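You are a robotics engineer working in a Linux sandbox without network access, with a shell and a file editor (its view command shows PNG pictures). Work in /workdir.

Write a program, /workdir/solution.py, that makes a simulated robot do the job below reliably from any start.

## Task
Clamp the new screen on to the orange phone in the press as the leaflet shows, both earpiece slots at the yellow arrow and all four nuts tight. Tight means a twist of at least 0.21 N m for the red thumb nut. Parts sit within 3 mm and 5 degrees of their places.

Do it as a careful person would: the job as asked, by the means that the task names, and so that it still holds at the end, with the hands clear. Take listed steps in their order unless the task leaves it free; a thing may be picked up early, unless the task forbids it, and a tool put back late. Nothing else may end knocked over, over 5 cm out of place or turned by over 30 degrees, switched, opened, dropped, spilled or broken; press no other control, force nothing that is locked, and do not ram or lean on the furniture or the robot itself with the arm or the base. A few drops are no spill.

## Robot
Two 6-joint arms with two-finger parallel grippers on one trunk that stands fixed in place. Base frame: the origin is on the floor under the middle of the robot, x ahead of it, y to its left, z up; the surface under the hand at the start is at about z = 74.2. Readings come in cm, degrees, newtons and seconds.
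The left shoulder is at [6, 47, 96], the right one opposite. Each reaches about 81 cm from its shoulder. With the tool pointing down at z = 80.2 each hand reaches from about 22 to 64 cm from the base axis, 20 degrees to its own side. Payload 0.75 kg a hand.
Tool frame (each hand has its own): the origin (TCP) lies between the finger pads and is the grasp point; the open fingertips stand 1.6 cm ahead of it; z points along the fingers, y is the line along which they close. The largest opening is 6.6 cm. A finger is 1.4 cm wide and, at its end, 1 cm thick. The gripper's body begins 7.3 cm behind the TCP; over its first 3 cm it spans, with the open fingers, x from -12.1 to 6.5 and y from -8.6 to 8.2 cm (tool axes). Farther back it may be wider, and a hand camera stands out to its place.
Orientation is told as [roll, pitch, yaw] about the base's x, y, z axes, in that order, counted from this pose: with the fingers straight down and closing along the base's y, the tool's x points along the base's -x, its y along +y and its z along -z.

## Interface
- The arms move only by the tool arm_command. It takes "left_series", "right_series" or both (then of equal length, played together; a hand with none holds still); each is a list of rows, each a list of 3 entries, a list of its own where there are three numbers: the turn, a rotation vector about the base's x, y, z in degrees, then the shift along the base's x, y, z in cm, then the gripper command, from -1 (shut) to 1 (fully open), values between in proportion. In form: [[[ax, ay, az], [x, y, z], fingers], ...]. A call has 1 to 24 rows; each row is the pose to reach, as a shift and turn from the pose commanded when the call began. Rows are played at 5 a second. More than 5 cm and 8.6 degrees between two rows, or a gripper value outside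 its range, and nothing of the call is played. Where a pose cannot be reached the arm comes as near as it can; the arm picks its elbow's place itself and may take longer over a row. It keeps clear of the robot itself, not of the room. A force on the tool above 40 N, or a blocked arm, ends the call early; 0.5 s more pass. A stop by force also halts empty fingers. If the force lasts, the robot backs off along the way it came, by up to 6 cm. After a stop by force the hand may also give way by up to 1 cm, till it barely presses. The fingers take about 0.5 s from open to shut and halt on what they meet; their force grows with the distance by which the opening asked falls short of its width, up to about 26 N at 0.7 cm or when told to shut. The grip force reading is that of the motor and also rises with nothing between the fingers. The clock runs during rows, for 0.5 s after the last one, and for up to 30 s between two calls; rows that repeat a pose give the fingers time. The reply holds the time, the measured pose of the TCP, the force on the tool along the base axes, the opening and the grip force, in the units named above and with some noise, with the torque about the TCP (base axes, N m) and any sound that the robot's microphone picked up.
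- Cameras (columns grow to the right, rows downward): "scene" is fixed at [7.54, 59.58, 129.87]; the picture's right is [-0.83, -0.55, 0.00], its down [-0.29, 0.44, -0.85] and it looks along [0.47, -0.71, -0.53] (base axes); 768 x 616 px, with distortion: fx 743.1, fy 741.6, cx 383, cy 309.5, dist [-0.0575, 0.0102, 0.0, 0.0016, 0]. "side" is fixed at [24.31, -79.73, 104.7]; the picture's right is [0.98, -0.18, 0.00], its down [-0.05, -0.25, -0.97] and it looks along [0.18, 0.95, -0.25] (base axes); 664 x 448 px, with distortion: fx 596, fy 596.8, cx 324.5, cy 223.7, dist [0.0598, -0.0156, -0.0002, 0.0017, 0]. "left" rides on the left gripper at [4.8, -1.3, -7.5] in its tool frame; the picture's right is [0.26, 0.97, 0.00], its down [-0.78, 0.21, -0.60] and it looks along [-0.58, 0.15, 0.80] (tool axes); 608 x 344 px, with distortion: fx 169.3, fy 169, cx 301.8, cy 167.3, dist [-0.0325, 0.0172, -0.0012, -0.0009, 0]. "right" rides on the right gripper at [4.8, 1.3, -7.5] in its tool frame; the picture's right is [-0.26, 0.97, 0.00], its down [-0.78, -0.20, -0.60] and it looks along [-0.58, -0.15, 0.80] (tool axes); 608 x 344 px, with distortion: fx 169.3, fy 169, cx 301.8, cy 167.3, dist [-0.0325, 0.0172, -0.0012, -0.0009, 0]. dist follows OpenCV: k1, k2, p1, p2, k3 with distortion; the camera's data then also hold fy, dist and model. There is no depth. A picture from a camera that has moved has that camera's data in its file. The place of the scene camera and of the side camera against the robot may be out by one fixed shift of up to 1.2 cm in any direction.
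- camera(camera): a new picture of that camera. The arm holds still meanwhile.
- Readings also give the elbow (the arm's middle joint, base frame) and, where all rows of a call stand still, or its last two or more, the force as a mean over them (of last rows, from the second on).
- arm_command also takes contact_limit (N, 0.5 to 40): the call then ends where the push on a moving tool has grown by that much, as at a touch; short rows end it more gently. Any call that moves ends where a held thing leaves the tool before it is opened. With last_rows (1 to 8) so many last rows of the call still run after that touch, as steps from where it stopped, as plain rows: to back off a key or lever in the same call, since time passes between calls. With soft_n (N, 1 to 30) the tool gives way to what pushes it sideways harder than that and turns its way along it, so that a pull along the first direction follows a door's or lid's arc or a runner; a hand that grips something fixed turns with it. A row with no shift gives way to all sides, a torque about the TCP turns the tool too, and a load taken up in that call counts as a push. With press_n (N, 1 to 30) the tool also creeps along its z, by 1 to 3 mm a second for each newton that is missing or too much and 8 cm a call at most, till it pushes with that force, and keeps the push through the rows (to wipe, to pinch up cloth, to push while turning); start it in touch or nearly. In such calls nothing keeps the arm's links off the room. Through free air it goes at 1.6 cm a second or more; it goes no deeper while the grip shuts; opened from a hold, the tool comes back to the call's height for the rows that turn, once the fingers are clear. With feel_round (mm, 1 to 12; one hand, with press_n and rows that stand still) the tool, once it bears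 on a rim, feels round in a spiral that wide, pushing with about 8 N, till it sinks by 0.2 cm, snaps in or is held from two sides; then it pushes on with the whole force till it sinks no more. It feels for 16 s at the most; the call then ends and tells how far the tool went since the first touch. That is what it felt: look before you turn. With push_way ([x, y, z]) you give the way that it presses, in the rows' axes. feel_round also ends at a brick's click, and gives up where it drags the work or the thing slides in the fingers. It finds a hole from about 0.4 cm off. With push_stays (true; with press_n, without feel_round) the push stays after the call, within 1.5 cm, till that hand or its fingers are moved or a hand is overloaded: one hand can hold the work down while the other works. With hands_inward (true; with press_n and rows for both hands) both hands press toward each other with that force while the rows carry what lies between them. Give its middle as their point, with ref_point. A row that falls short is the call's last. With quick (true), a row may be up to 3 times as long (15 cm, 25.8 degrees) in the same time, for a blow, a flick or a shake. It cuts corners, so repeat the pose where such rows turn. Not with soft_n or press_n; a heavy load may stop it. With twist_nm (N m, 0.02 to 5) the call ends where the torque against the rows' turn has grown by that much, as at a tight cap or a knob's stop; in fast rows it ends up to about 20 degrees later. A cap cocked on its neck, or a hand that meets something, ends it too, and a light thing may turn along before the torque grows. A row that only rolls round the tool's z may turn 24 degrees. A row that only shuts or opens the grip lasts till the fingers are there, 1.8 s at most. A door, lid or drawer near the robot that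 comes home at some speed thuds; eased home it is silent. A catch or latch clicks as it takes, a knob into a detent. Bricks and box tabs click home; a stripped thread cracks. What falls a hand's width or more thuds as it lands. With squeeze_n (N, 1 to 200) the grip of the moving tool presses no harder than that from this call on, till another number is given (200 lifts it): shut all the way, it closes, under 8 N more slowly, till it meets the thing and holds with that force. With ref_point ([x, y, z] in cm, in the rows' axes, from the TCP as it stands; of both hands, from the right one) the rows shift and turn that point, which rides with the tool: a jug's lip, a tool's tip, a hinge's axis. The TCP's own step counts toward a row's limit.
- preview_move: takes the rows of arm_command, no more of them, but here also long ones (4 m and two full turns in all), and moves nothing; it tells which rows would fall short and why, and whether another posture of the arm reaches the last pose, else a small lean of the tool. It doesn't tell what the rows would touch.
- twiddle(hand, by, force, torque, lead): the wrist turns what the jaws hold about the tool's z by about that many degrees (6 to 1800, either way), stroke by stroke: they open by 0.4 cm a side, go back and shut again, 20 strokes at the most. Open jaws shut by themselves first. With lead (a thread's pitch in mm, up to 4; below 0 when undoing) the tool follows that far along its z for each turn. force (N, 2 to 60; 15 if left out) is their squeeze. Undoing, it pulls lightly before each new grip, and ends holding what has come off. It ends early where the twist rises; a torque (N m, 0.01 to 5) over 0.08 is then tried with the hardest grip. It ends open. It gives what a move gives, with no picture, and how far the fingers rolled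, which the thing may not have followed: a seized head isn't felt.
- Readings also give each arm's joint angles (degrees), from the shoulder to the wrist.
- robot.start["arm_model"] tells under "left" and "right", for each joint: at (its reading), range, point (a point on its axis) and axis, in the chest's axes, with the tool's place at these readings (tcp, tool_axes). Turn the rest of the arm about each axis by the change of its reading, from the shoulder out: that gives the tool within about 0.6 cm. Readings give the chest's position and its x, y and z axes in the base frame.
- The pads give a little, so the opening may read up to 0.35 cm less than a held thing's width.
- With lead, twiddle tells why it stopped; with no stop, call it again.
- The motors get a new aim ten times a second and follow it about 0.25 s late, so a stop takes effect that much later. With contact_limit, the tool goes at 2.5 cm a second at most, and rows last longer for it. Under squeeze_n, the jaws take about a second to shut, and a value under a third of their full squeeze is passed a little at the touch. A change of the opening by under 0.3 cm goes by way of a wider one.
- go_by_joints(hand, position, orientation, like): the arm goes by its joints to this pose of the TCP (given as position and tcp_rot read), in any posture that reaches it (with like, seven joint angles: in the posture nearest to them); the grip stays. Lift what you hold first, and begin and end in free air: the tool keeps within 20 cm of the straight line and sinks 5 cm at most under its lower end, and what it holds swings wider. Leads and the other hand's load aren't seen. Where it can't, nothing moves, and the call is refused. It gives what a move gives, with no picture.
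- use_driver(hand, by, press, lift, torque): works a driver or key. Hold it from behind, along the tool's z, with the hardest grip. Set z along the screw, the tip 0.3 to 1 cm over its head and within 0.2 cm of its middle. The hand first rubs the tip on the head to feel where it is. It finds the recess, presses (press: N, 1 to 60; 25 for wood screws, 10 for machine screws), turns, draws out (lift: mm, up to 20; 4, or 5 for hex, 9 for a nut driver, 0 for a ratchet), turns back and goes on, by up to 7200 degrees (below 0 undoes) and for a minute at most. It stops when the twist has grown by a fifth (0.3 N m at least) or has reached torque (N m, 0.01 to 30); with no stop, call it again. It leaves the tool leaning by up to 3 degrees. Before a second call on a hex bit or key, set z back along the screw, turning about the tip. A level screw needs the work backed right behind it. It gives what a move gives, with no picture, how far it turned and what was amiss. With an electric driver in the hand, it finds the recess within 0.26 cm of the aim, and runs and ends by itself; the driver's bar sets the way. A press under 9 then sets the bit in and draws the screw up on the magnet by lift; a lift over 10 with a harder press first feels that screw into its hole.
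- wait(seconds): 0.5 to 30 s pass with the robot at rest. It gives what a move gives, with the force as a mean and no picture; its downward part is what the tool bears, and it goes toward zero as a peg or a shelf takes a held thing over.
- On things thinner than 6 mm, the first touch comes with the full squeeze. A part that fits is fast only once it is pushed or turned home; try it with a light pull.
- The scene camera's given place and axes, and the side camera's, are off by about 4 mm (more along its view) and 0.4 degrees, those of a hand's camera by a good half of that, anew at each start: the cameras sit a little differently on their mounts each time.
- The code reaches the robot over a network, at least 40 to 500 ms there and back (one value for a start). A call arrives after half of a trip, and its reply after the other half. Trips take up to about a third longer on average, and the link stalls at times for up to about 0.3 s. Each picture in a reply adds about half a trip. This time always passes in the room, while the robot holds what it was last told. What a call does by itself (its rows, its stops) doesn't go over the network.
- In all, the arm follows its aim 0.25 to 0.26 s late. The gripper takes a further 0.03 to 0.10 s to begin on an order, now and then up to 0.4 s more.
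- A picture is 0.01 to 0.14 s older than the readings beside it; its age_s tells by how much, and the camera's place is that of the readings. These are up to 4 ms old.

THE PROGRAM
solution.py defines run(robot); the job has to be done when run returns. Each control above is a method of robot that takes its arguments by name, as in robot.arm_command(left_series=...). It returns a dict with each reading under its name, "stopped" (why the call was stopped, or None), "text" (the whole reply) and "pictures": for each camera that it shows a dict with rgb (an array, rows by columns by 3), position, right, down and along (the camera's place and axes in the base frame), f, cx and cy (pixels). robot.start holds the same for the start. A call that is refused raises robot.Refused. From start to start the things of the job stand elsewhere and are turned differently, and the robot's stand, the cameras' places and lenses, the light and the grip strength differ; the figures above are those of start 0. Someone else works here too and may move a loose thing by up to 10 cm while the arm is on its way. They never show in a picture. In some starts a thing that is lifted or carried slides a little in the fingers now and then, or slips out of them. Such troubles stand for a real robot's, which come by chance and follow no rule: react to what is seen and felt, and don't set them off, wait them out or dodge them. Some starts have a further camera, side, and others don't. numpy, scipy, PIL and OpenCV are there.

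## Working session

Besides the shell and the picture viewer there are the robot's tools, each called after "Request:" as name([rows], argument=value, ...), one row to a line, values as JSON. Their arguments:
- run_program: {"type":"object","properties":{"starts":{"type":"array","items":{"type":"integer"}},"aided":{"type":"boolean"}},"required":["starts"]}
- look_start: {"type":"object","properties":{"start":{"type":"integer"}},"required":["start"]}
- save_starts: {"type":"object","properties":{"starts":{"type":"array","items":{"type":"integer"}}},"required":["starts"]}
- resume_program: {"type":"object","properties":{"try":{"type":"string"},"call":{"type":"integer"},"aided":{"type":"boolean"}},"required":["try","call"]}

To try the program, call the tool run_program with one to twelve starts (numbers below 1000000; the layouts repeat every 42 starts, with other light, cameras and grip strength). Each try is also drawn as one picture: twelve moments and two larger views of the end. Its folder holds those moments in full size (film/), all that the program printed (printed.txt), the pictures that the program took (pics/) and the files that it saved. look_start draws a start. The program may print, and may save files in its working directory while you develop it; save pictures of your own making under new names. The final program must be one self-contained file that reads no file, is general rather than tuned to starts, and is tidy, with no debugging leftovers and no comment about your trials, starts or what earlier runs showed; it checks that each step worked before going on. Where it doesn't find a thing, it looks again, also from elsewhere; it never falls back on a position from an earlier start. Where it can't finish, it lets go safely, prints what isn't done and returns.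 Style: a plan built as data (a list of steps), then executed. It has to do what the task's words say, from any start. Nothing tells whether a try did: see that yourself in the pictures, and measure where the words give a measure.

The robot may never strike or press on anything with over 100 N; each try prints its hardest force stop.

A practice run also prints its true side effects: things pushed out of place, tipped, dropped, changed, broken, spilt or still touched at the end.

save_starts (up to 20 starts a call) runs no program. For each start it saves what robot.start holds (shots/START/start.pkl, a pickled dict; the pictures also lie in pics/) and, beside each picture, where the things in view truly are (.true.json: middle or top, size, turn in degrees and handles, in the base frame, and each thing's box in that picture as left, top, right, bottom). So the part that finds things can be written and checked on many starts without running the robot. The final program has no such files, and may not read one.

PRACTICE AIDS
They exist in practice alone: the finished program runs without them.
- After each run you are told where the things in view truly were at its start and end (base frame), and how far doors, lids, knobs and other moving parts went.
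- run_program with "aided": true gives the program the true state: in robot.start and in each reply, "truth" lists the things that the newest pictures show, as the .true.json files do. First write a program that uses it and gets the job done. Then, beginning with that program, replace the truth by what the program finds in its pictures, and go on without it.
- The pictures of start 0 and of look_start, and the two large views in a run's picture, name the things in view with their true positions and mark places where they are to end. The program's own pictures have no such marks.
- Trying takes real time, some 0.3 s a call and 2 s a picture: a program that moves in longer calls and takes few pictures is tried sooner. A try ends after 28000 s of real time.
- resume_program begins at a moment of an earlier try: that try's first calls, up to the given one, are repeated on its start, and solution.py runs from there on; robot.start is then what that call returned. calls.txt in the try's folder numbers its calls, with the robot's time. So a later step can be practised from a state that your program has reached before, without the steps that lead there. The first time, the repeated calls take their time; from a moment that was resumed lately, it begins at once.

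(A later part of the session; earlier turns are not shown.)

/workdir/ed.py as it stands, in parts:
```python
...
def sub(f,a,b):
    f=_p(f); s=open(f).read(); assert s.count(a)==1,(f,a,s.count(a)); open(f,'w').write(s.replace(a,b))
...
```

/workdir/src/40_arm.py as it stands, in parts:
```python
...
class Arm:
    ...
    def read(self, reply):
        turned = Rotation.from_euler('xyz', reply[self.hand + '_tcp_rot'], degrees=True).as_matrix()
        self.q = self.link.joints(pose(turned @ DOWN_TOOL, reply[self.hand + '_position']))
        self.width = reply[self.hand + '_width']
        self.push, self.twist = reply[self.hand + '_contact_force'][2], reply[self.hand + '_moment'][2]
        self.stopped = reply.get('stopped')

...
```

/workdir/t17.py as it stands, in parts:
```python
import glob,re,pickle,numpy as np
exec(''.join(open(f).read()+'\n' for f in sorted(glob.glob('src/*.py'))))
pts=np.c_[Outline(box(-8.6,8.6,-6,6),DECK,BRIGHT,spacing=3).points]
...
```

```bash
cd /workdir; cat src/90_job.py; cat hooks.py x_check.py x_drop.py; cat sm lg
```

```text
# --------------------------------------------------------------------- job

PITCH = 0.125
NUT_DOWN = 3.92    # a nut this high is just short of the plate,
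NUT_CAUGHT = 4.25  # and one below this has surely caught its thread;
BEARING = 0.2      # till then the hand bears down on it by so much
HARD_GRIP = 40
LOOSE = 0.24       # N m as read: the wrist's friction alone may show as much
TIGHT = 0.45       # the 0.21 asked for, that friction and a margin
FIRM = 0.34        # enough too, where a weak grip slips at it
STIFFNESS = 0.012  # N m for each degree, once a nut bears on the plate
GIVE = 40          # how far the hand turns on a nut that doesn't move
TIPPED = 0.2       # the share of a lone nut's way down that only tips the plate over the screen's edge


class Job(Hands):
    """The steps of the job."""

    def survey(self):
        """Find everything, and learn how the arms and the cameras truly stand."""
        names = [name for name in PARTS if name != 'rest']
        for view in self.vantages(OUTPOSTS):
            for name in names:
                if name not in self.eyes.known:
                    self.eyes.search(view, name, self.areas(name))
                elif self.eyes.shows(view, name) > 0.5:
                    self.eyes.track(view, name)
        for name in names:
            self.find(name)
        if abs(self.eyes.lead['press']) < 0.5:
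            raise Trouble('the arrow on the press was not seen')
        self.eyes.turn_round('press', 180 * (self.eyes.lead['press'] < 0))
        self.note_rest()
        x, y, _ = self.room().points[:-1].T
        self.mat = Solid(prism(box(x.min(), x.max(), y.min(), y.max()), TABLE - 1, TABLE + 9))

    def route(self, name, seat):
        """The easiest way to a seat: (cost, the leg that takes the thing, whether it is set down on the way, name)."""
        if name in MARKS:
            self.eyes.turn_round(name, 180 * (self.eyes.lead[name] < 0))
        part, room, start = PARTS[name], self.room(name), self.world.place(name)
        arms = self.arms.values()
        takes = ways_to_take(arms, part, start, room, GRIPS[part])
        puts = ways_to_put(arms, part, seat, self.world.place('press'), room)
        routes = [(*direct_carry(takes, puts), False, name)]
        if routes[0][0] > RELAY_COST + 1:
            spots = room.free_spots(part, self.mat)
            routes.append((*relayed_carry(part, start, takes, puts, spots, room)[:2], True, name))
        if part is NUT and start[2, 2] < 0.7:
            leg = min(ways_to_take(arms, part, start, room, TIPPING_GRIPS), key=lambda leg: leg.cost)
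            routes.append((leg.cost + 4 * RELAY_COST, leg, True, name))
        return min(routes, key=lambda route: route[0])

    def bring(self, names, seat):
        """See that one of some like things lies in a seat, and give its name."""
        self.find('press')
        for name in names:
            self.find(name)
            if self.sits(name, seat):
                return name
        names = [name for name in names if self.misfit(name, seat)[0] < 2.6] or names
        for _ in range(6):
            cost, leg, relayed, name = min((self.route(name, seat) for name in names), key=lambda route: route[0])
            self.mark('route', cost, leg, relayed, name)
            hardness = leg.cost if cost < np.inf else np.inf
            if hardness > HARD_TAKE and self.drag(name, seat, hardness - 1):
                continue
            if cost == np.inf and name in NUTS:
                self.dislodge(name, seat)
                continue
            if cost == np.inf:
                raise Trouble(f'the {name} is out of reach')
            self.pick(leg, name, seat)
            if name in self.seated:
                return name
            if not relayed:
                break
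            self.set_aside(leg.arm)
            names = [name]
        else:
            raise Trouble(f'no grip takes the {name} to its place')
        self.lower(leg.arm, seat)
        self.let_go(leg.arm)
        self.world.rehang(name, 'press')
        self.world.values[name][2, 3] = min(self.world.values[name][2, 3], seat.place[2, 3] + 0.1)
        self.world.loosen(name, (0.1, 0.1, 0.2, 1.5, 1.5, 1))
        self.watch(leg.arm, name)
        self.mark('left', leg.arm, name, leg.arm.place())
        if not self.sits(name, seat):
            raise Trouble(f'the {name} does not lie in its place')
        return name

    def lay(self, name):
        self.bring([name], SEATS[name])

    # ---- the nuts

    def nut_on(self, stud):
        return next((name for name, seat in self.seated.items() if seat is STUD_SEATS[stud]), None)

    def nut_height(self, name):
        return self.world.place(name, 'press')[2, 3]

    def stroke_pose(self, name, stroke, angle):
        """The tool round a nut on its stud, so many degrees into a stroke."""
        nut = flat(*self.world.place(name, 'press')[:3, 3], stroke.start - angle)
        return self.world.place('press') @ nut @ stroke.grip.keep

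    def reach_round(self, name):
        """Bring open fingers round a nut on its stud, ready for a stroke."""
        stud = self.world.place('press') @ flat(*self.seated[name].place[:2, 3], NUT_DOWN, 0)
        stroke = plan_stroke(self.arms.values(), stud, self.room(name))
        self.mark('plan', stroke)
        if not stroke.sweep:
            raise Trouble(f'there is no room to turn the {name}')

        def above():
            return raised(self.stroke_pose(name, stroke, 0), 2.2)

        arm = stroke.arm
        arm.opening = TURNING.opening
        self.travel(arm, above())
        self.align(arm, name, above, [(0, 0, 1.6)], 0.2, arm.line)
        arm.line(self.stroke_pose(name, stroke, 0), pace=0.6)
        self.check(arm)
        return stroke

    def swing(self, name, stroke, end, pace):
        """Turn the hand about a stud to an angle of its stroke, by so many degrees a row."""
        arm = stroke.arm
        bearing = BEARING * (arm.opening == SHUT and self.nut_height(name) > NUT_CAUGHT)
        start = arm.solve(self.stroke_pose(name, stroke, stroke.at))
        offset = (arm.q - start) * (arm.opening == SHUT)
        if bearing:
            arm.line(raised(arm.place(), -bearing), free=False, hold=0)
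        if stroke.grip.lean:
            angles = np.linspace(stroke.at, end, int(abs(end - stroke.at) / min(pace, 7)) + 2)[1:]
            path = [arm.solve(raised(self.stroke_pose(name, stroke, angle), -bearing)) + offset for angle in angles]
            arm.follow(path, free=arm.opening != SHUT)
        else:
            arm.roll(end - stroke.at, pace)
        stroke.at = end
        self.check_fingers(name, stroke)

    def stray(self, name, stroke):
        """How far the hand is to the side of where its stroke should have it."""
        return gap(self.stroke_pose(name, stroke, stroke.at), stroke.arm.place())[:2]

    def check_fingers(self, name, stroke):
        arm = stroke.arm
        self.check(arm)
        pinching = arm.opening == SHUT and abs(arm.width - TURNING.width) > 0.4
        if pinching or np.linalg.norm(self.stray(name, stroke)) > 1.4:
            raise Trouble(f'the fingers are not on the {name}')

    def take_nut(self, name, stroke, angle, squeeze):
        """Swing the open fingers to an angle of the stroke and shut them on the nut."""
        arm = stroke.arm
        if angle != stroke.at:
            self.swing(name, stroke, angle, 21)
        self.align(arm, name, lambda: self.stroke_pose(name, stroke, angle), [(0, 0, 1.6)], 0.16, arm.line)
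        arm.pinch(squeeze)
        self.check_fingers(name, stroke)
        stroke.taken = angle

    def leave_nut(self, name, stroke):
        """Open the fingers, and give the turn made since they shut."""
        stroke.arm.grip(TURNING.opening)
        angle = stroke.at - stroke.taken
        self.world.values[name][2, 3] -= PITCH * angle / 360
        self.world.loosen(name, (0, 0, 0.01 + 0.2 * PITCH * abs(angle) / 360, 0, 0, 0))
        self.world.loosen('press', 3 * JOSTLED)
        return angle

    def fit_nut(self, stud):
        """See that a nut is on a stud and run down to just short of the plate, and give its name."""
        name = self.nut_on(stud) or self.bring([name for name in NUTS if name not in self.seated], STUD_SEATS[stud])
        if self.nut_height(name) < NUT_DOWN + 0.15:
            return name
        stroke, turned = self.reach_round(name), 0.0
        while turned < 3600:
            self.take_nut(name, stroke, 0, TURNING.squeeze)
            left = (self.nut_height(name) - NUT_DOWN) * 360 / PITCH
            self.swing(name, stroke, np.clip(left, 0, stroke.sweep), 16)
            self.mark('twist', stroke.arm, name, stroke.at, stroke.arm.stopped)
            firm = stroke.arm.twist > TIGHT
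            turned += self.leave_nut(name, stroke)
            if left - stroke.at < 60 or firm:
                self.rise(stroke.arm, 3)
                return name
        raise Trouble(f'the {name} does not go down its stud')

    def drive(self, name, stroke):
        """Turn a nut in steps, short ones as its twist grows, till it is tight; gives the turn and the twists."""
        arm, turned, twists = stroke.arm, 0.0, []
        while turned < 2000:
            self.take_nut(name, stroke, 0, HARD_GRIP)
            start, tight, slipping = self.stray(name, stroke), False, False
            while stroke.at < stroke.sweep and not (tight or slipping):
                step = (TIGHT - max(twists[-2:])) / STIFFNESS if turned + stroke.at >= GIVE else 0
                self.swing(name, stroke, min(stroke.at + np.clip(step, 5, 28), stroke.sweep), 10)
                twists.append(arm.twist)
                slipping = np.linalg.norm(self.stray(name, stroke) - start) > 0.6
                tight = twists[-1] > TIGHT or np.count_nonzero(np.array(twists[-12:]) > FIRM) > 2
            self.mark('tight', arm, name, stroke.at, twists, self.stray(name, stroke) - start)
            turned += self.leave_nut(name, stroke)
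            if tight:
                return turned, np.array(twists)
        raise Trouble(f'the {name} does not get tight')

    def level(self, stud):
        """Bring a nut to where it bears on the plate while that lies flat: down till it is tight, then back."""
        name = self.fit_nut(stud)
        stroke = self.reach_round(name)
        back = TIPPED * self.drive(name, stroke)[0] + 2 * GIVE
        while back > 1:
            self.take_nut(name, stroke, min(back, stroke.sweep), HARD_GRIP)
            self.swing(name, stroke, 0, 10)
            back += self.leave_nut(name, stroke)
        self.rise(stroke.arm, 3)

    def tighten_nut(self, stud, strictly):
        """Tighten a nut, and tell whether it was tight already: then its twist leaps up at once."""
        name = self.fit_nut(stud)
        stroke = self.reach_round(name)
        twists = self.drive(name, stroke)[1]
        self.rise(stroke.arm, 3)
        rising = twists[:np.argmax(twists > 0.8 * (min(twists.max(), TIGHT) if strictly else FIRM))]
        return len(rising) < GIVE / 5 and np.count_nonzero(rising > LOOSE) < 2

    def tighten(self, order):
        """Go round the nuts till the last one that moved has left the others tight."""
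        settled = 0
        for visit, stud in enumerate(order * 6):
            settled = settled + 1 if self.tighten_nut(stud, strictly=visit < 2 * len(order)) else 1
            if settled == len(order):
                return
        raise Trouble('the nuts keep giving')

    # ---- setbacks

    def recover(self, blindly):
        """Get back to empty hands, clear of the work."""
        for arm in self.active():
            name = arm.holds
            if name and abs(arm.width - arm.hold.width) > 0.5:
                arm.holds = None
                self.forget(name)
            if arm.holds:
                self.rise(arm, 1.5)
                (self.put_back if blindly else self.set_aside)(arm)
            else:
                arm.grip(arm.opening or min(WIDEST, arm.width + 1.2))
                self.rise(arm, 2.5)

    def withdraw(self):
        for arm in self.active():
            self.park(arm)


@dataclass
class Step:
    what: str
    act: Callable
    args: tuple = ()


PLAN = [Step('find the parts', Job.survey),
        Step('lay the phone in the press', Job.lay, ('phone',)),
        Step('lay the screen on the phone', Job.lay, ('screen',)),
        Step('lay the plate on the screen', Job.lay, ('plate',)),
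        *(Step(f'screw a nut on to stud {stud + 1}', Job.fit_nut, (stud,)) for stud in range(4)),
        Step('level the plate', Job.level, (3,)),
        Step('tighten the nuts crosswise', Job.tighten, ((2, 1, 0, 3),)),
        Step('take the hands away', Job.withdraw)]
TRIES = 8


def attempt(robot, what, act, *args):
    try:
        act(*args)
    except (Trouble, robot.Refused) as trouble:
        print(f'{what}: {trouble}')
        return False
    return True


def carry_out(robot, job, plan):
    for done, step in enumerate(plan):
        job.mark('step', step.what)
        for _ in range(TRIES):
            if attempt(robot, step.what, step.act, job, *step.args):
                break
            any(attempt(robot, 'recover', job.recover, blindly) for blindly in (False, True, True))
        else:
            attempt(robot, 'withdraw', job.withdraw)
            print('Not done: ' + '; '.join(step.what for step in plan[done:]))
            return
    print('Done.')


def run(robot):
    carry_out(robot, Job(robot), PLAN)
"""Development only: logging and overlays wrapped round the program's classes."""
import pickle,time,traceback,sys
from dev import Rec
LOG=[];KEEP=[];PICS={}
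def P(*a):
    LOG.append(' '.join(f'{x:.2f}' if isinstance(x,float) else str(np.round(x,2)).replace('  ',' ') if isinstance(x,np.ndarray) else str(x) for x in a))
def overlay_(view,items,scale=2):
    a=cv2.resize(view.rgb[...,::-1].astype(np.uint8),None,fx=scale,fy=scale,interpolation=cv2.INTER_CUBIC)
    for part,M,also in items:
        if not part.outlines: continue
        Q=carry(M,part.edges(carry(inv(M),view.pose[:3,3]))[0]); u=view.pixels(Q)
        for x,s in zip(u,view.sees(Q,also)):
            if s: cv2.circle(a,tuple(((x+.5)*scale*16-8).astype(int)),12,(0,255,0),-1,shift=4)
    return a
np.set_printoptions(suppress=True,linewidth=200)
STATE={'n':0,'fit':None}
_fit=fit_edges
def fit_edges(*a,**k):
    f=_fit(*a,**k)
    if STATE['fit'] is None or f.worth()>STATE['fit'].worth(): STATE['fit']=f
    return f
_look=Eyes.look
def look(s,camera):
    v=_look(s,camera); STATE['n']+=1; PICS[STATE['n']]=STATE['rec'].log[-1][2]['pictures'][camera]; STATE['view']=v; v.n=STATE['n']; return v
Eyes.look=look
_track=Eyes.track
def track(s,view,name,*a,**k):
    STATE['fit']=None; before=s.world.place(name,view.camera); ok=_track(s,view,name,*a,**k); f=STATE['fit']
    P(f'   v{view.n}',view.camera,name,'ok' if ok else 'FAIL',f'{f.match:.2f} {f.count}/{f.total}',f'{np.linalg.norm(gap(before,s.world.place(name,view.camera))[:3]):.2f}')
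    if ok and name in MARKS: LOG[-1]+=f' lead {s.lead[name]:.2f}'
    if ok: KEEP.append((view.n,view.camera,name,s.world.place(name,view.camera),getattr(s.arms.get(view.camera),'width',0),s.world.parents[name]))
    if not ok: cv2.imwrite(f'fail_{view.n:03d}_{name.replace(" ","")}.jpg',overlay_(view,[(PARTS[name],f.place,s.in_the_way(name))]))
    return ok
Eyes.track=track
_regain=Eyes.regain_press
def regain(s,view,spread):
    STATE['fit']=None; before=s.world.place('press'); ok=_regain(s,view,spread); f=STATE['fit']; P(f'   v{view.n} REGAIN',ok,f'{f.match:.2f} {f.count}/{f.total}',gap(before,s.world.place('press'))[[0,1,5]]); return ok
Eyes.regain_press=regain
def shot(job,tag):
    v=STATE['view']; v.pose=job.world.place(v.camera)
    cv2.imwrite(f'm_{v.n:03d}_{tag}.jpg',overlay_(v,[(PARTS[n],job.world.place(n),job.eyes.in_the_way(n)) for n in job.eyes.known]))
def NOW(): return f'#{len(STATE["rec"].log)-1} t={STATE["rec"].last["time_s"]:.0f}'
def mark(s,tag,*a):
    w=s.world; o=STATE['rec'].last
    if tag=='step': checkpoint(s,str(STATE.setdefault('step',0))); STATE['step']+=1; LOG[-1]+=' STEP '+a[0]+f' t={o["time_s"]:.0f}'; return
    if tag=='route':
        c,leg,rel,name=a; g=leg and leg.grip
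        P(NOW(),'route',name,w.place(name)[:3,3],f'yaw {yaw_of(w.place(name)):.0f} cost',float(c),'relay' if rel else '',*([leg.arm.hand,'lean',g.lean,'skew',turn_vector((g.take@inv(g.keep))[:3,:3]).round(0),'w',g.hold.width] if leg else [])); return
    if tag=='plan': P(NOW(),'stroke',a[0].arm.hand,'lean',a[0].grip.lean,'sweep',a[0].sweep); return
    if tag=='twist':
        arm,name,made,st=a; P(NOW(),'  twist',name,f'{made:.0f}','z',s.nut_height(name),'Mz',arm.twist,'w',arm.width,'F',np.array(o[arm.hand+'_contact_force']).round(0),'P',w.place('press')[:2,3],f'{yaw_of(w.place("press")):.1f}',(st or '')[:60]); return
    if tag=='tight':
        arm,name,angle,tw,st=a; P(NOW(),'  tight',name,f'{angle:.0f} z',s.nut_height(name),f's{np.linalg.norm(st):.1f}','w',arm.width,'G',o[arm.hand+'_grasp_force'],'P',w.place('press')[:2,3],f'{yaw_of(w.place("press")):.1f}',' '.join(f'{100*t:.0f}' for t in tw[-14:])); return
    arm,name,goal=a
    P(NOW(),tag,name,'miss',gap(goal,arm.place()).round(2),'w',arm.width,'Fz',o[arm.hand+'_contact_force'][2],'tips',tip_heights(w.place(arm.tool,name),arm.width),*(['in press',gap(np.eye(4),w.place(name,'press'))] if tag in('hover','seated','left') else [f'z {w.place(name)[2,3]-TABLE:.2f} tilt {tilt_of(w.place(name)):.1f}'])); shot(s,tag)
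Hands.mark=mark
_align=Hands.align
def align(s,arm,name,goal,*a,**k):
    n=STATE['n']; c=len(STATE['rec'].log); _align(s,arm,name,goal,*a,**k); n=STATE['n']-n; c=len(STATE['rec'].log)-c-n
    if n>1 or c>2: P('  align',gap(goal(),arm.place())[:3],'looks',n,'moves',c)
Hands.align=align
_settle=Arm.settle
SETTLES=[]
def settle(s,goal,*a,**k):
    q0=s.q.copy(); aim0=s.aim.copy(); q=s.solve(goal); r=_settle(s,goal,*a,**k); SETTLES.append((s.hand,q0,aim0,q,s.q.copy(),s.aim.copy(),gap(goal,s.place()),s.holds)); return r
Arm.settle=settle
_attempt=attempt
def attempt(robot,what,act,*args):
    try: act(*args)
    except (Trouble,robot.Refused) as t: P(NOW(),'TROUBLE',what,':',str(t)[:200]); print(str(t)[:60]); return False
    return True
def checkpoint(job,tag):
    rec=STATE['rec']
    d={'values':job.world.values,'parents':job.world.parents,'slots':job.world.slots,'cov':job.world.cov,'parked':[a.hand for a in job.parked],
       'arms':{h:{k:v for k,v in a.__dict__.items() if k not in('robot','world','link','hold')} for h,a in job.arms.items()},'start':STATE['start0'],
       'handled':{n:s.place for n,s in job.handled.items()},'seated':{n:s.place for n,s in job.seated.items()},'mat':job.mat and job.mat.corners,'finds':job.eyes.finds,'known':job.eyes.known,'lead':job.eyes.lead}
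    pickle.dump(d,open(f'ck_{tag}.pkl','wb'))
    P('CHECKPOINT',tag,'call',len(rec.log)-1+STATE.get('base',0))
def restore(rec,path):
    d=pickle.load(open(path,'rb')); rec.start=STATE['start0']=d['start']; job=Job(rec); w=job.world
    w.values,w.parents,w.slots,w.cov=d['values'],d['parents'],d['slots'],d['cov']; job.eyes.known,job.eyes.lead=d['known'],d['lead']; job.eyes.finds=d.get('finds',{n:('',np.zeros(3)) for n in PARTS}); job.parked={job.arms[h] for h in d['parked']}
    job.seated={n:min(list(SEATS.values())+STUD_SEATS,key=lambda s:np.abs(s.place-p).sum()) for n,p in d['seated'].items()}; job.handled={n:min(list(SEATS.values())+STUD_SEATS,key=lambda s:np.abs(s.place-p).sum()) for n,p in d.get('handled',d['seated']).items()}; job.mat=None if d['mat'] is None else Solid(d['mat'])
    for h,a in job.arms.items():
        a.__dict__.update(d['arms'][h]); q=a.q.copy(); a.read(rec.r.start); a.aim=a.aim+(a.q-q)*(np.abs(a.q-q).max()>1.5); a.stopped=None
    if 'press' in w.slots: w.loosen('press',(.3,.3,0,0,0,2))
    return job
def devrun(robot,main):
    rec=STATE['rec']=Rec(robot); STATE['start0']=robot.start
    try: main(rec)
    except Exception: LOG.append(traceback.format_exc()); print(LOG[-1][-300:])
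    finally:
        if STATE.get('keep'): pickle.dump((KEEP,PICS),open('keep.pkl','wb'))
        pickle.dump(SETTLES,open('settles.pkl','wb'))
        open('log.txt','w').write('\n'.join(LOG)+'\n')
        pickle.dump([(n,k,{a:b for a,b in o.items() if a!='pictures'}) for n,k,o in rec.log],open('log.pkl','wb'))
def main(r):
    if RESUME:
        job=restore(r,f'/workdir/runs/{RESUME[0]}/ck_{RESUME[1]}.pkl'); STATE['step']=RESUME[1]; STATE['base']=RESUME[2]
    else: job=Job(r)
    carry_out(r,job,PLAN[RESUME[1] if RESUME else 0:STOP])
    checkpoint(job,'end')
import glob
def run(robot): devrun(robot,main)
def nut_truth(r,arm):
    T=r.camera(camera=arm.hand).get('truth',[]); p=arm.place()[:2,3]
    n=min((t for t in T if t['name']=='red thumb nut'),key=lambda t:np.linalg.norm(np.array(t['centre'][:2])-p),default=None)
    pr=[t['yaw'] for t in T if t['name'] in('screen press','clear press plate')]
    return n and n['yaw']-(pr[0] if pr else 0)
def main(r):
    job=Job(r); carry_out(r,job,PLAN[:-1]); checkpoint(job,'end')
    if len(job.seated)==7:
      for stud in (3,2,1,0):
        name=job.nut_on(stud); stroke=job.reach_round(name); arm=stroke.arm; y0=nut_truth(r,arm); job.take_nut(name,stroke,0,HARD_GRIP); line=[]; y1=nut_truth(r,arm)
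        for j in range(12):
            job.swing(name,stroke,min(stroke.sweep,4*j+4),5); y=nut_truth(r,arm); line.append(f'{arm.twist:.2f}:{wrap(y0-y,180):.0f}' if y is not None and y0 is not None else f'{arm.twist:.2f}')
            if arm.twist>0.55 or (y is not None and y0 is not None and wrap(y0-y,180)>4): break
        P('CHECK',stud,'lean',stroke.grip.lean,' '.join(line)); job.leave_nut(name,stroke); job.rise(arm,3)
    job.withdraw()
import random
DROPS={}
_lower=Hands.lower
def lower(s,arm,seat):
    name=arm.holds
    if PARTS[name] is NUT and DROPS.get(id(seat),0)<1:
        DROPS[id(seat)]=DROPS.get(id(seat),0)+1
        a=arm.place(); twin=seating(arm,NUT,seat,s.world.place('press'),s.world.place(arm.tool,name),arm.width,s.room(name))[1]
        b=raised(s.world.place('press')@spun(seat.place,twin)@s.world.place(arm.tool,name),2.5); k=RND.uniform(.4,.9)
        t=arm.place(arm.q+k*(arm.solve(b)-arm.q)); t[2,3]=max(t[2,3],b[2,3]-(k<.4)*2); s.travel(arm,t); arm.grip(3.2); arm.grip(SHUT); T=STATE['rec'].camera(camera='scene').get('truth',[])
        P(NOW(),'DROP',name,f'{k:.2f}',s.world.place(name)[:3,3],[(t['centre'],t.get('size')) for t in T if t['name']=='red thumb nut' and np.linalg.norm(np.array(t['centre'][:2])-s.world.place(name)[:2,3])<9 and t['centre'][2]<80])
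        s.check_hold(arm)
    _lower(s,arm,seat)
Hands.lower=lower
RND=random.Random(int(time.time()))
def main(r):
    job=Job(r)
    def put(job,stud): job.nut_on(stud) or job.bring([n for n in NUTS if n not in job.seated],STUD_SEATS[stud])
    carry_out(r,job,PLAN[:4]+[Step(f'nut {k}',put,(k,)) for k in range(4)]+[PLAN[-1]])
#!/bin/bash
# sm RUN_START : troubles, steps, tightening
d=$(ls -d /workdir/runs/$1*|head -1); grep 'STEP' $d/log.txt | sed 's/.*call \([0-9]*\) .* t=\(.*\)/#\1 \2s/' | tr '\n' ' '; echo " fails $(grep -c FAIL $d/log.txt)"
grep 'TROUBLE\|CHECK \|Traceback\|Error\|'"${2:-  tight}" $d/log.txt | sed 's/  */ /g; s/ G [0-9.]* P [^]]*]//; s/ w [0-9.]*//' | cut -c1-${W:-150}
#!/bin/bash
# lg RUN_START [pattern to drop]
grep -v '^  File\|^    [a-z~^]\|^ *[~^]' /workdir/runs/$1*/log.txt | grep -v "${2:-  v.* ok }" | uniq -f2 | cut -c1-${W:-170}
```

Request:
run_program(starts=[15,16], aided=true)

```text
start 15: the program ran to its end; ended at 642 s after 330 calls; force stops 0; side effects: none; picture: runs/036_start15/film.png
truly, at the start (base frame, cm): screen press middle [42.6, 2.5, 76.5], turned -86.0 degrees; orange phone middle [41.4, 33.9, 74.6], turned -99.0 degrees; new phone screen middle [52.3, 19.6, 75.6], turned 94.0 degrees; clear press plate middle [57.3, 2.0, 76.0], turned -90.0 degrees; red thumb nut middle [34.1, -10.8, 75.0], turned 86.0 degrees; red thumb nut middle [43.9, -19.6, 75.0], turned -141.0 degrees; red thumb nut middle [49.4, -14.0, 75.0], turned 102.0 degrees; red thumb nut middle [61.7, -21.7, 75.0], turned 143.0 degrees; screen rest middle [52.3, 19.6, 74.8], turned -86.0 degrees; yellow cloth middle [33.2, -49.7, 75.8]; new port board middle [39.0, 47.0, 75.6], turned 0.0 degrees
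truly, at the end (base frame, cm): screen press middle [42.6, 2.5, 76.5], turned -86.0 degrees; orange phone middle [42.6, 2.5, 76.4], turned -86.0 degrees; new phone screen middle [42.6, 2.6, 76.8], turned -86.0 degrees; clear press plate middle [42.5, 2.6, 78.9], turned -86.0 degrees; red thumb nut middle [47.3, -2.1, 79.6], turned 91.0 degrees; red thumb nut middle [37.8, 7.2, 79.6], turned 51.0 degrees; red thumb nut middle [46.6, 7.8, 79.6], turned 59.0 degrees; red thumb nut middle [38.6, -2.8, 79.6], turned 57.0 degrees; yellow cloth middle [33.2, -49.7, 75.8]; new port board middle [39.0, 47.0, 75.6], turned 0.0 degrees; board rest middle [39.0, 47.0, 74.8], turned -90.0 degrees; yellow scrap tray middle [55.5, 47.0, 75.1], turned -90.0 degrees; blue tray middle [55.5, -50.5, 75.5], turned -90.0 degrees; screen rest middle [52.3, 19.6, 74.8], turned -86.0 degrees
the left arm was stopped: stopped in row 6 (left hand): the 
the left arm was stopped: stopped in row 4 (left hand): the 
the nut 4 is not in the hand
the nut 2 is not in the hand
the nut 3 is not in the hand
the nut 1 is not in the hand
Done.

start 16: the program ran to its end; ended at 737 s after 311 calls; force stops 0; side effects: none; picture: runs/036_start16/film.png
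truly, at the start (base frame, cm): screen press middle [41.4, 3.9, 76.5], turned -86.0 degrees; orange phone middle [37.8, 26.1, 74.6], turned -89.0 degrees; new phone screen middle [51.7, 25.1, 75.6], turned 53.0 degrees; clear press plate middle [56.1, -3.9, 76.0], turned -92.0 degrees; red thumb nut middle [44.6, -10.9, 75.0], turned -47.0 degrees; red thumb nut middle [42.6, -21.3, 75.0], turned -100.0 degrees; red thumb nut middle [36.5, -14.9, 75.0], turned 46.0 degrees; red thumb nut middle [51.8, -18.1, 75.0], turned -135.0 degrees; screen rest middle [51.7, 25.1, 74.8], turned -127.0 degrees; new port board middle [39.0, 47.0, 75.6], turned 0.0 degrees
truly, at the end (base frame, cm): screen press middle [41.3, 3.9, 76.5], turned -85.0 degrees; orange phone middle [41.4, 3.8, 76.4], turned -85.0 degrees; new phone screen middle [41.4, 3.8, 76.8], turned -85.0 degrees; clear press plate middle [41.3, 4.0, 78.9], turned -85.0 degrees; red thumb nut middle [45.3, 9.2, 79.6], turned 104.0 degrees; red thumb nut middle [46.1, -0.8, 79.6], turned 18.0 degrees; red thumb nut middle [44.4, 4.0, 79.2], turned -170.0 degrees; red thumb nut middle [36.6, 8.5, 79.6], turned -34.0 degrees; yellow cloth middle [33.2, -49.7, 75.8]; new port board middle [39.0, 47.0, 75.6], turned 0.0 degrees; board rest middle [39.0, 47.0, 74.8], turned -90.0 degrees; yellow scrap tray middle [55.5, 47.0, 75.1], turned -90.0 degrees; screen rest middle [51.7, 25.1, 74.8], turned -127.0 degrees; blue tray middle [55.5, -50.5, 75.5], turned -90.0 degrees; burnt port board middle [58.0, 60.0, 74.4], turned -10.0 degrees
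the nut 2 is not in the hand
the nut 4 is not in the hand
the nut 2 is not in the hand
the nut 2 is not where it was
the nut 2 is out of reach
the nut 2 is out of reach
the nut 2 is out of reach
the nut 2 is out of reach
the nut 2 is out of reach
the nut 2 is out of reach
the nut 2 is out of reach
the nut 2 is out of reach
Not done: nut 3; take the hands away
```

```bash
cd /workdir; W=200 ./lg 036_start16 | grep -n 'DROP\|TROUBLE\|route\|STEP' | tail -32; ls runs/036_start16 | head -80 | tr '\n' ' '
```

```text
38:#117 t=246 TROUBLE nut 0 : the nut 2 is not in the hand
40:#126 t=279 route nut 1 [ 42.83 -21.86 74.21] yaw 4 cost 0.52  right lean 15 skew [0. 0. 0.] w 2.65
46:CHECKPOINT 5 call 150 STEP nut 1 t=336
47:#150 t=336 route nut 4 [ 44.97 -11.32 74.23] yaw -6 cost 0.87  right lean 20 skew [0. 0. 0.] w 2.65
50:#168 t=372 DROP nut 4 0.72 [40.57 2.54 80.99] [([39.3, 5.3, 79.3], [2.8, 2.8, 1.7]), ([46.2, -0.8, 79.6], [2.8, 2.8, 1.7]), ([41.6, -4.3, 77.1], [2.8, 2.8, 1.7])]
51:#168 t=372 TROUBLE nut 1 : the nut 4 is not in the hand
52:#172 t=378 route nut 3 [ 52.1 -18.67 74.21] yaw -3 cost 0.90  right lean 20 skew [0. 0. 0.] w 2.65
58:CHECKPOINT 6 call 199 STEP nut 2 t=449
59:#199 t=449 route nut 2 [41.77 -3.85 77.04] yaw 5 cost 4.00  right lean 35 skew [0. 0. 0.] w 2.65
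64:#218 t=494 DROP nut 2 0.58 [44.62 3.7 81.59] [([39.3, 5.3, 79.3], [2.8, 2.8, 1.7]), ([46.1, -0.8, 79.6], [2.8, 2.8, 1.7]), ([44.5, 4.0, 79.2], [2.8, 2.8, 1.7])]
65:#218 t=494 TROUBLE nut 2 : the nut 2 is not in the hand
66:#227 t=522 route nut 2 [50.  -5.69 74.7 ] yaw -165 cost 7.27  right lean -50 skew [0. 0. 0.] w 2.65
68:#230 t=549 TROUBLE nut 2 : the nut 2 is not where it was
69:#242 t=593 route nut 4 [40.29 4.86 78.62] yaw -97 cost 12.43 relay left lean 100 skew [0. 0. 0.] w 2.65
73:#263 t=640 route nut 4 [39.43 15.  75.55] yaw 70 cost 2.64  left lean 40 skew [0. 0. 0.] w 2.65
81:CHECKPOINT 7 call 294 STEP nut 3 t=703
82:#294 t=703 route nut 2 [45.28 2.83 77.92] yaw 172 cost inf  left lean -50 skew [0. 0. 0.] w 2.65
83:#294 t=703 TROUBLE nut 3 : the nut 2 is out of reach
84:#296 t=708 route nut 2 [45.28 2.83 77.92] yaw 172 cost inf  left lean -50 skew [0. 0. 0.] w 2.65
85:#296 t=708 TROUBLE nut 3 : the nut 2 is out of reach
86:#298 t=711 route nut 2 [45.28 2.83 77.92] yaw 172 cost inf  left lean -50 skew [0. 0. 0.] w 2.65
87:#298 t=711 TROUBLE nut 3 : the nut 2 is out of reach
88:#300 t=714 route nut 2 [45.28 2.83 77.92] yaw 172 cost inf  left lean -50 skew [0. 0. 0.] w 2.65
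89:#300 t=714 TROUBLE nut 3 : the nut 2 is out of reach
90:#302 t=718 route nut 2 [45.28 2.83 77.92] yaw 172 cost inf  left lean -50 skew [0. 0. 0.] w 2.65
91:#302 t=718 TROUBLE nut 3 : the nut 2 is out of reach
92:#304 t=721 route nut 2 [45.28 2.83 77.92] yaw 172 cost inf  left lean -50 skew [0. 0. 0.] w 2.65
93:#304 t=721 TROUBLE nut 3 : the nut 2 is out of reach
94:#306 t=724 route nut 2 [45.28 2.83 77.92] yaw 172 cost inf  left lean -50 skew [0. 0. 0.] w 2.65
95:#306 t=724 TROUBLE nut 3 : the nut 2 is out of reach
96:#308 t=728 route nut 2 [45.28 2.83 77.92] yaw 172 cost inf  left lean -50 skew [0. 0. 0.] w 2.65
97:#308 t=728 TROUBLE nut 3 : the nut 2 is out of reach
calls.txt ck_0.pkl ck_1.pkl ck_2.pkl ck_3.pkl ck_4.pkl ck_5.pkl ck_6.pkl ck_7.pkl fail_005_nut1.jpg fail_007_screen.jpg fail_034_plate.jpg fail_035_press.jpg fail_037_press.jpg fail_038_nut2.jpg fail_061_nut4.jpg fail_064_nut2.jpg fail_068_nut2.jpg film film.png log.pkl log.txt m_011_down.jpg m_012_lifted.jpg m_014_hover.jpg m_014_jiggle.jpg m_015_seated.jpg m_016_left.jpg m_020_down.jpg m_021_lifted.jpg m_023_hover.jpg m_024_seated.jpg m_025_left.jpg m_028_down.jpg m_029_lifted.jpg m_031_hover.jpg m_032_seated.jpg m_033_left.jpg m_036_down.jpg m_037_lifted.jpg m_042_down.jpg m_043_lifted.jpg m_045_hover.jpg m_046_seated.jpg m_047_left.jpg m_050_down.jpg m_051_lifted.jpg m_055_down.jpg m_056_lifted.jpg m_058_hover.jpg m_059_seated.jpg m_060_left.jpg m_063_down.jpg m_064_lifted.jpg m_075_down.jpg m_076_lifted.jpg m_078_aside.jpg m_081_down.jpg m_082_lifted.jpg m_084_hover.jpg m_084_jiggle.jpg m_085_seated.jpg m_086_left.jpg pics printed.txt settles.pkl solution.py 
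```

View /workdir/runs/036_start16/film.png

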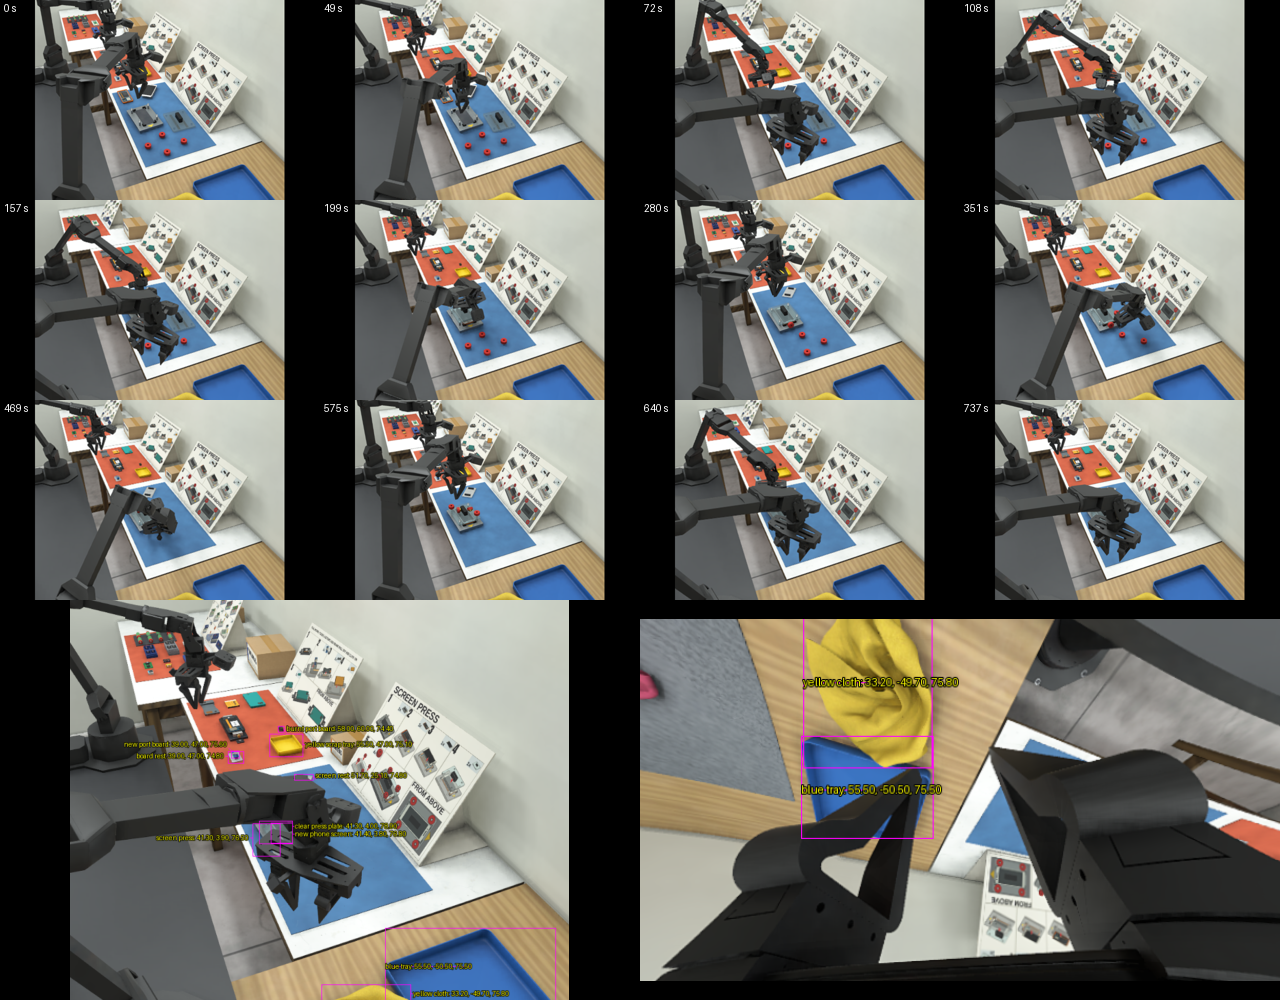

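```bash
cd /workdir; cp -r src src_old5; cat ed.py; awk 'length>120{print FILENAME": "FNR": "length}' src/*.py; python - <<'E'
import re,glob,collections
s=''.join(open(f).read() for f in sorted(glob.glob('src/*.py')))
c=collections.Counter(re.findall(r'[A-Za-z_][A-Za-z_0-9]*',re.sub(r'#.*','',re.sub(r'""".*?"""','',s,flags=re.S))))
import ast
t=ast.parse(s); defs=set()
for n in ast.walk(t):
    if isinstance(n,(ast.FunctionDef,ast.ClassDef)): defs.add(n.name)
    elif isinstance(n,ast.Name) and isinstance(n.ctx,ast.Store): defs.add(n.id)
    elif isinstance(n,ast.Attribute) and isinstance(n.ctx,ast.Store): defs.add(n.attr)
    elif isinstance(n,ast.alias): defs.add(n.asname or n.name)
    elif isinstance(n,ast.arg): defs.add(n.arg)
print([d for d in defs if c[d]<2])
E
python -m pyflakes --version; python -m pycodestyle --version
```

```text
import os
def _p(f): return '/workdir/'+f if os.path.exists('/workdir/'+f) else '/workdir/src/'+f
def sub(f,a,b):
    f=_p(f); s=open(f).read(); assert s.count(a)==1,(f,a,s.count(a)); open(f,'w').write(s.replace(a,b))
def between(f,a,b,new):
    f=_p(f); s=open(f).read(); assert s.count(a)==1,(f,a,s.count(a)); i=s.index(a); j=s.index(b,i) if b else len(s); open(f,'w').write(s[:i]+new+s[j:])
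src/70_plan.py: 52: 122
src/70_plan.py: 66: 122
src/70_plan.py: 96: 124
src/70_plan.py: 106: 122
src/80_hands.py: 88: 121
src/80_hands.py: 282: 124
['tilt_of', 'details', 'least_squares']
python3.13: No module named pyflakes
python3.13: No module named pycodestyle
```

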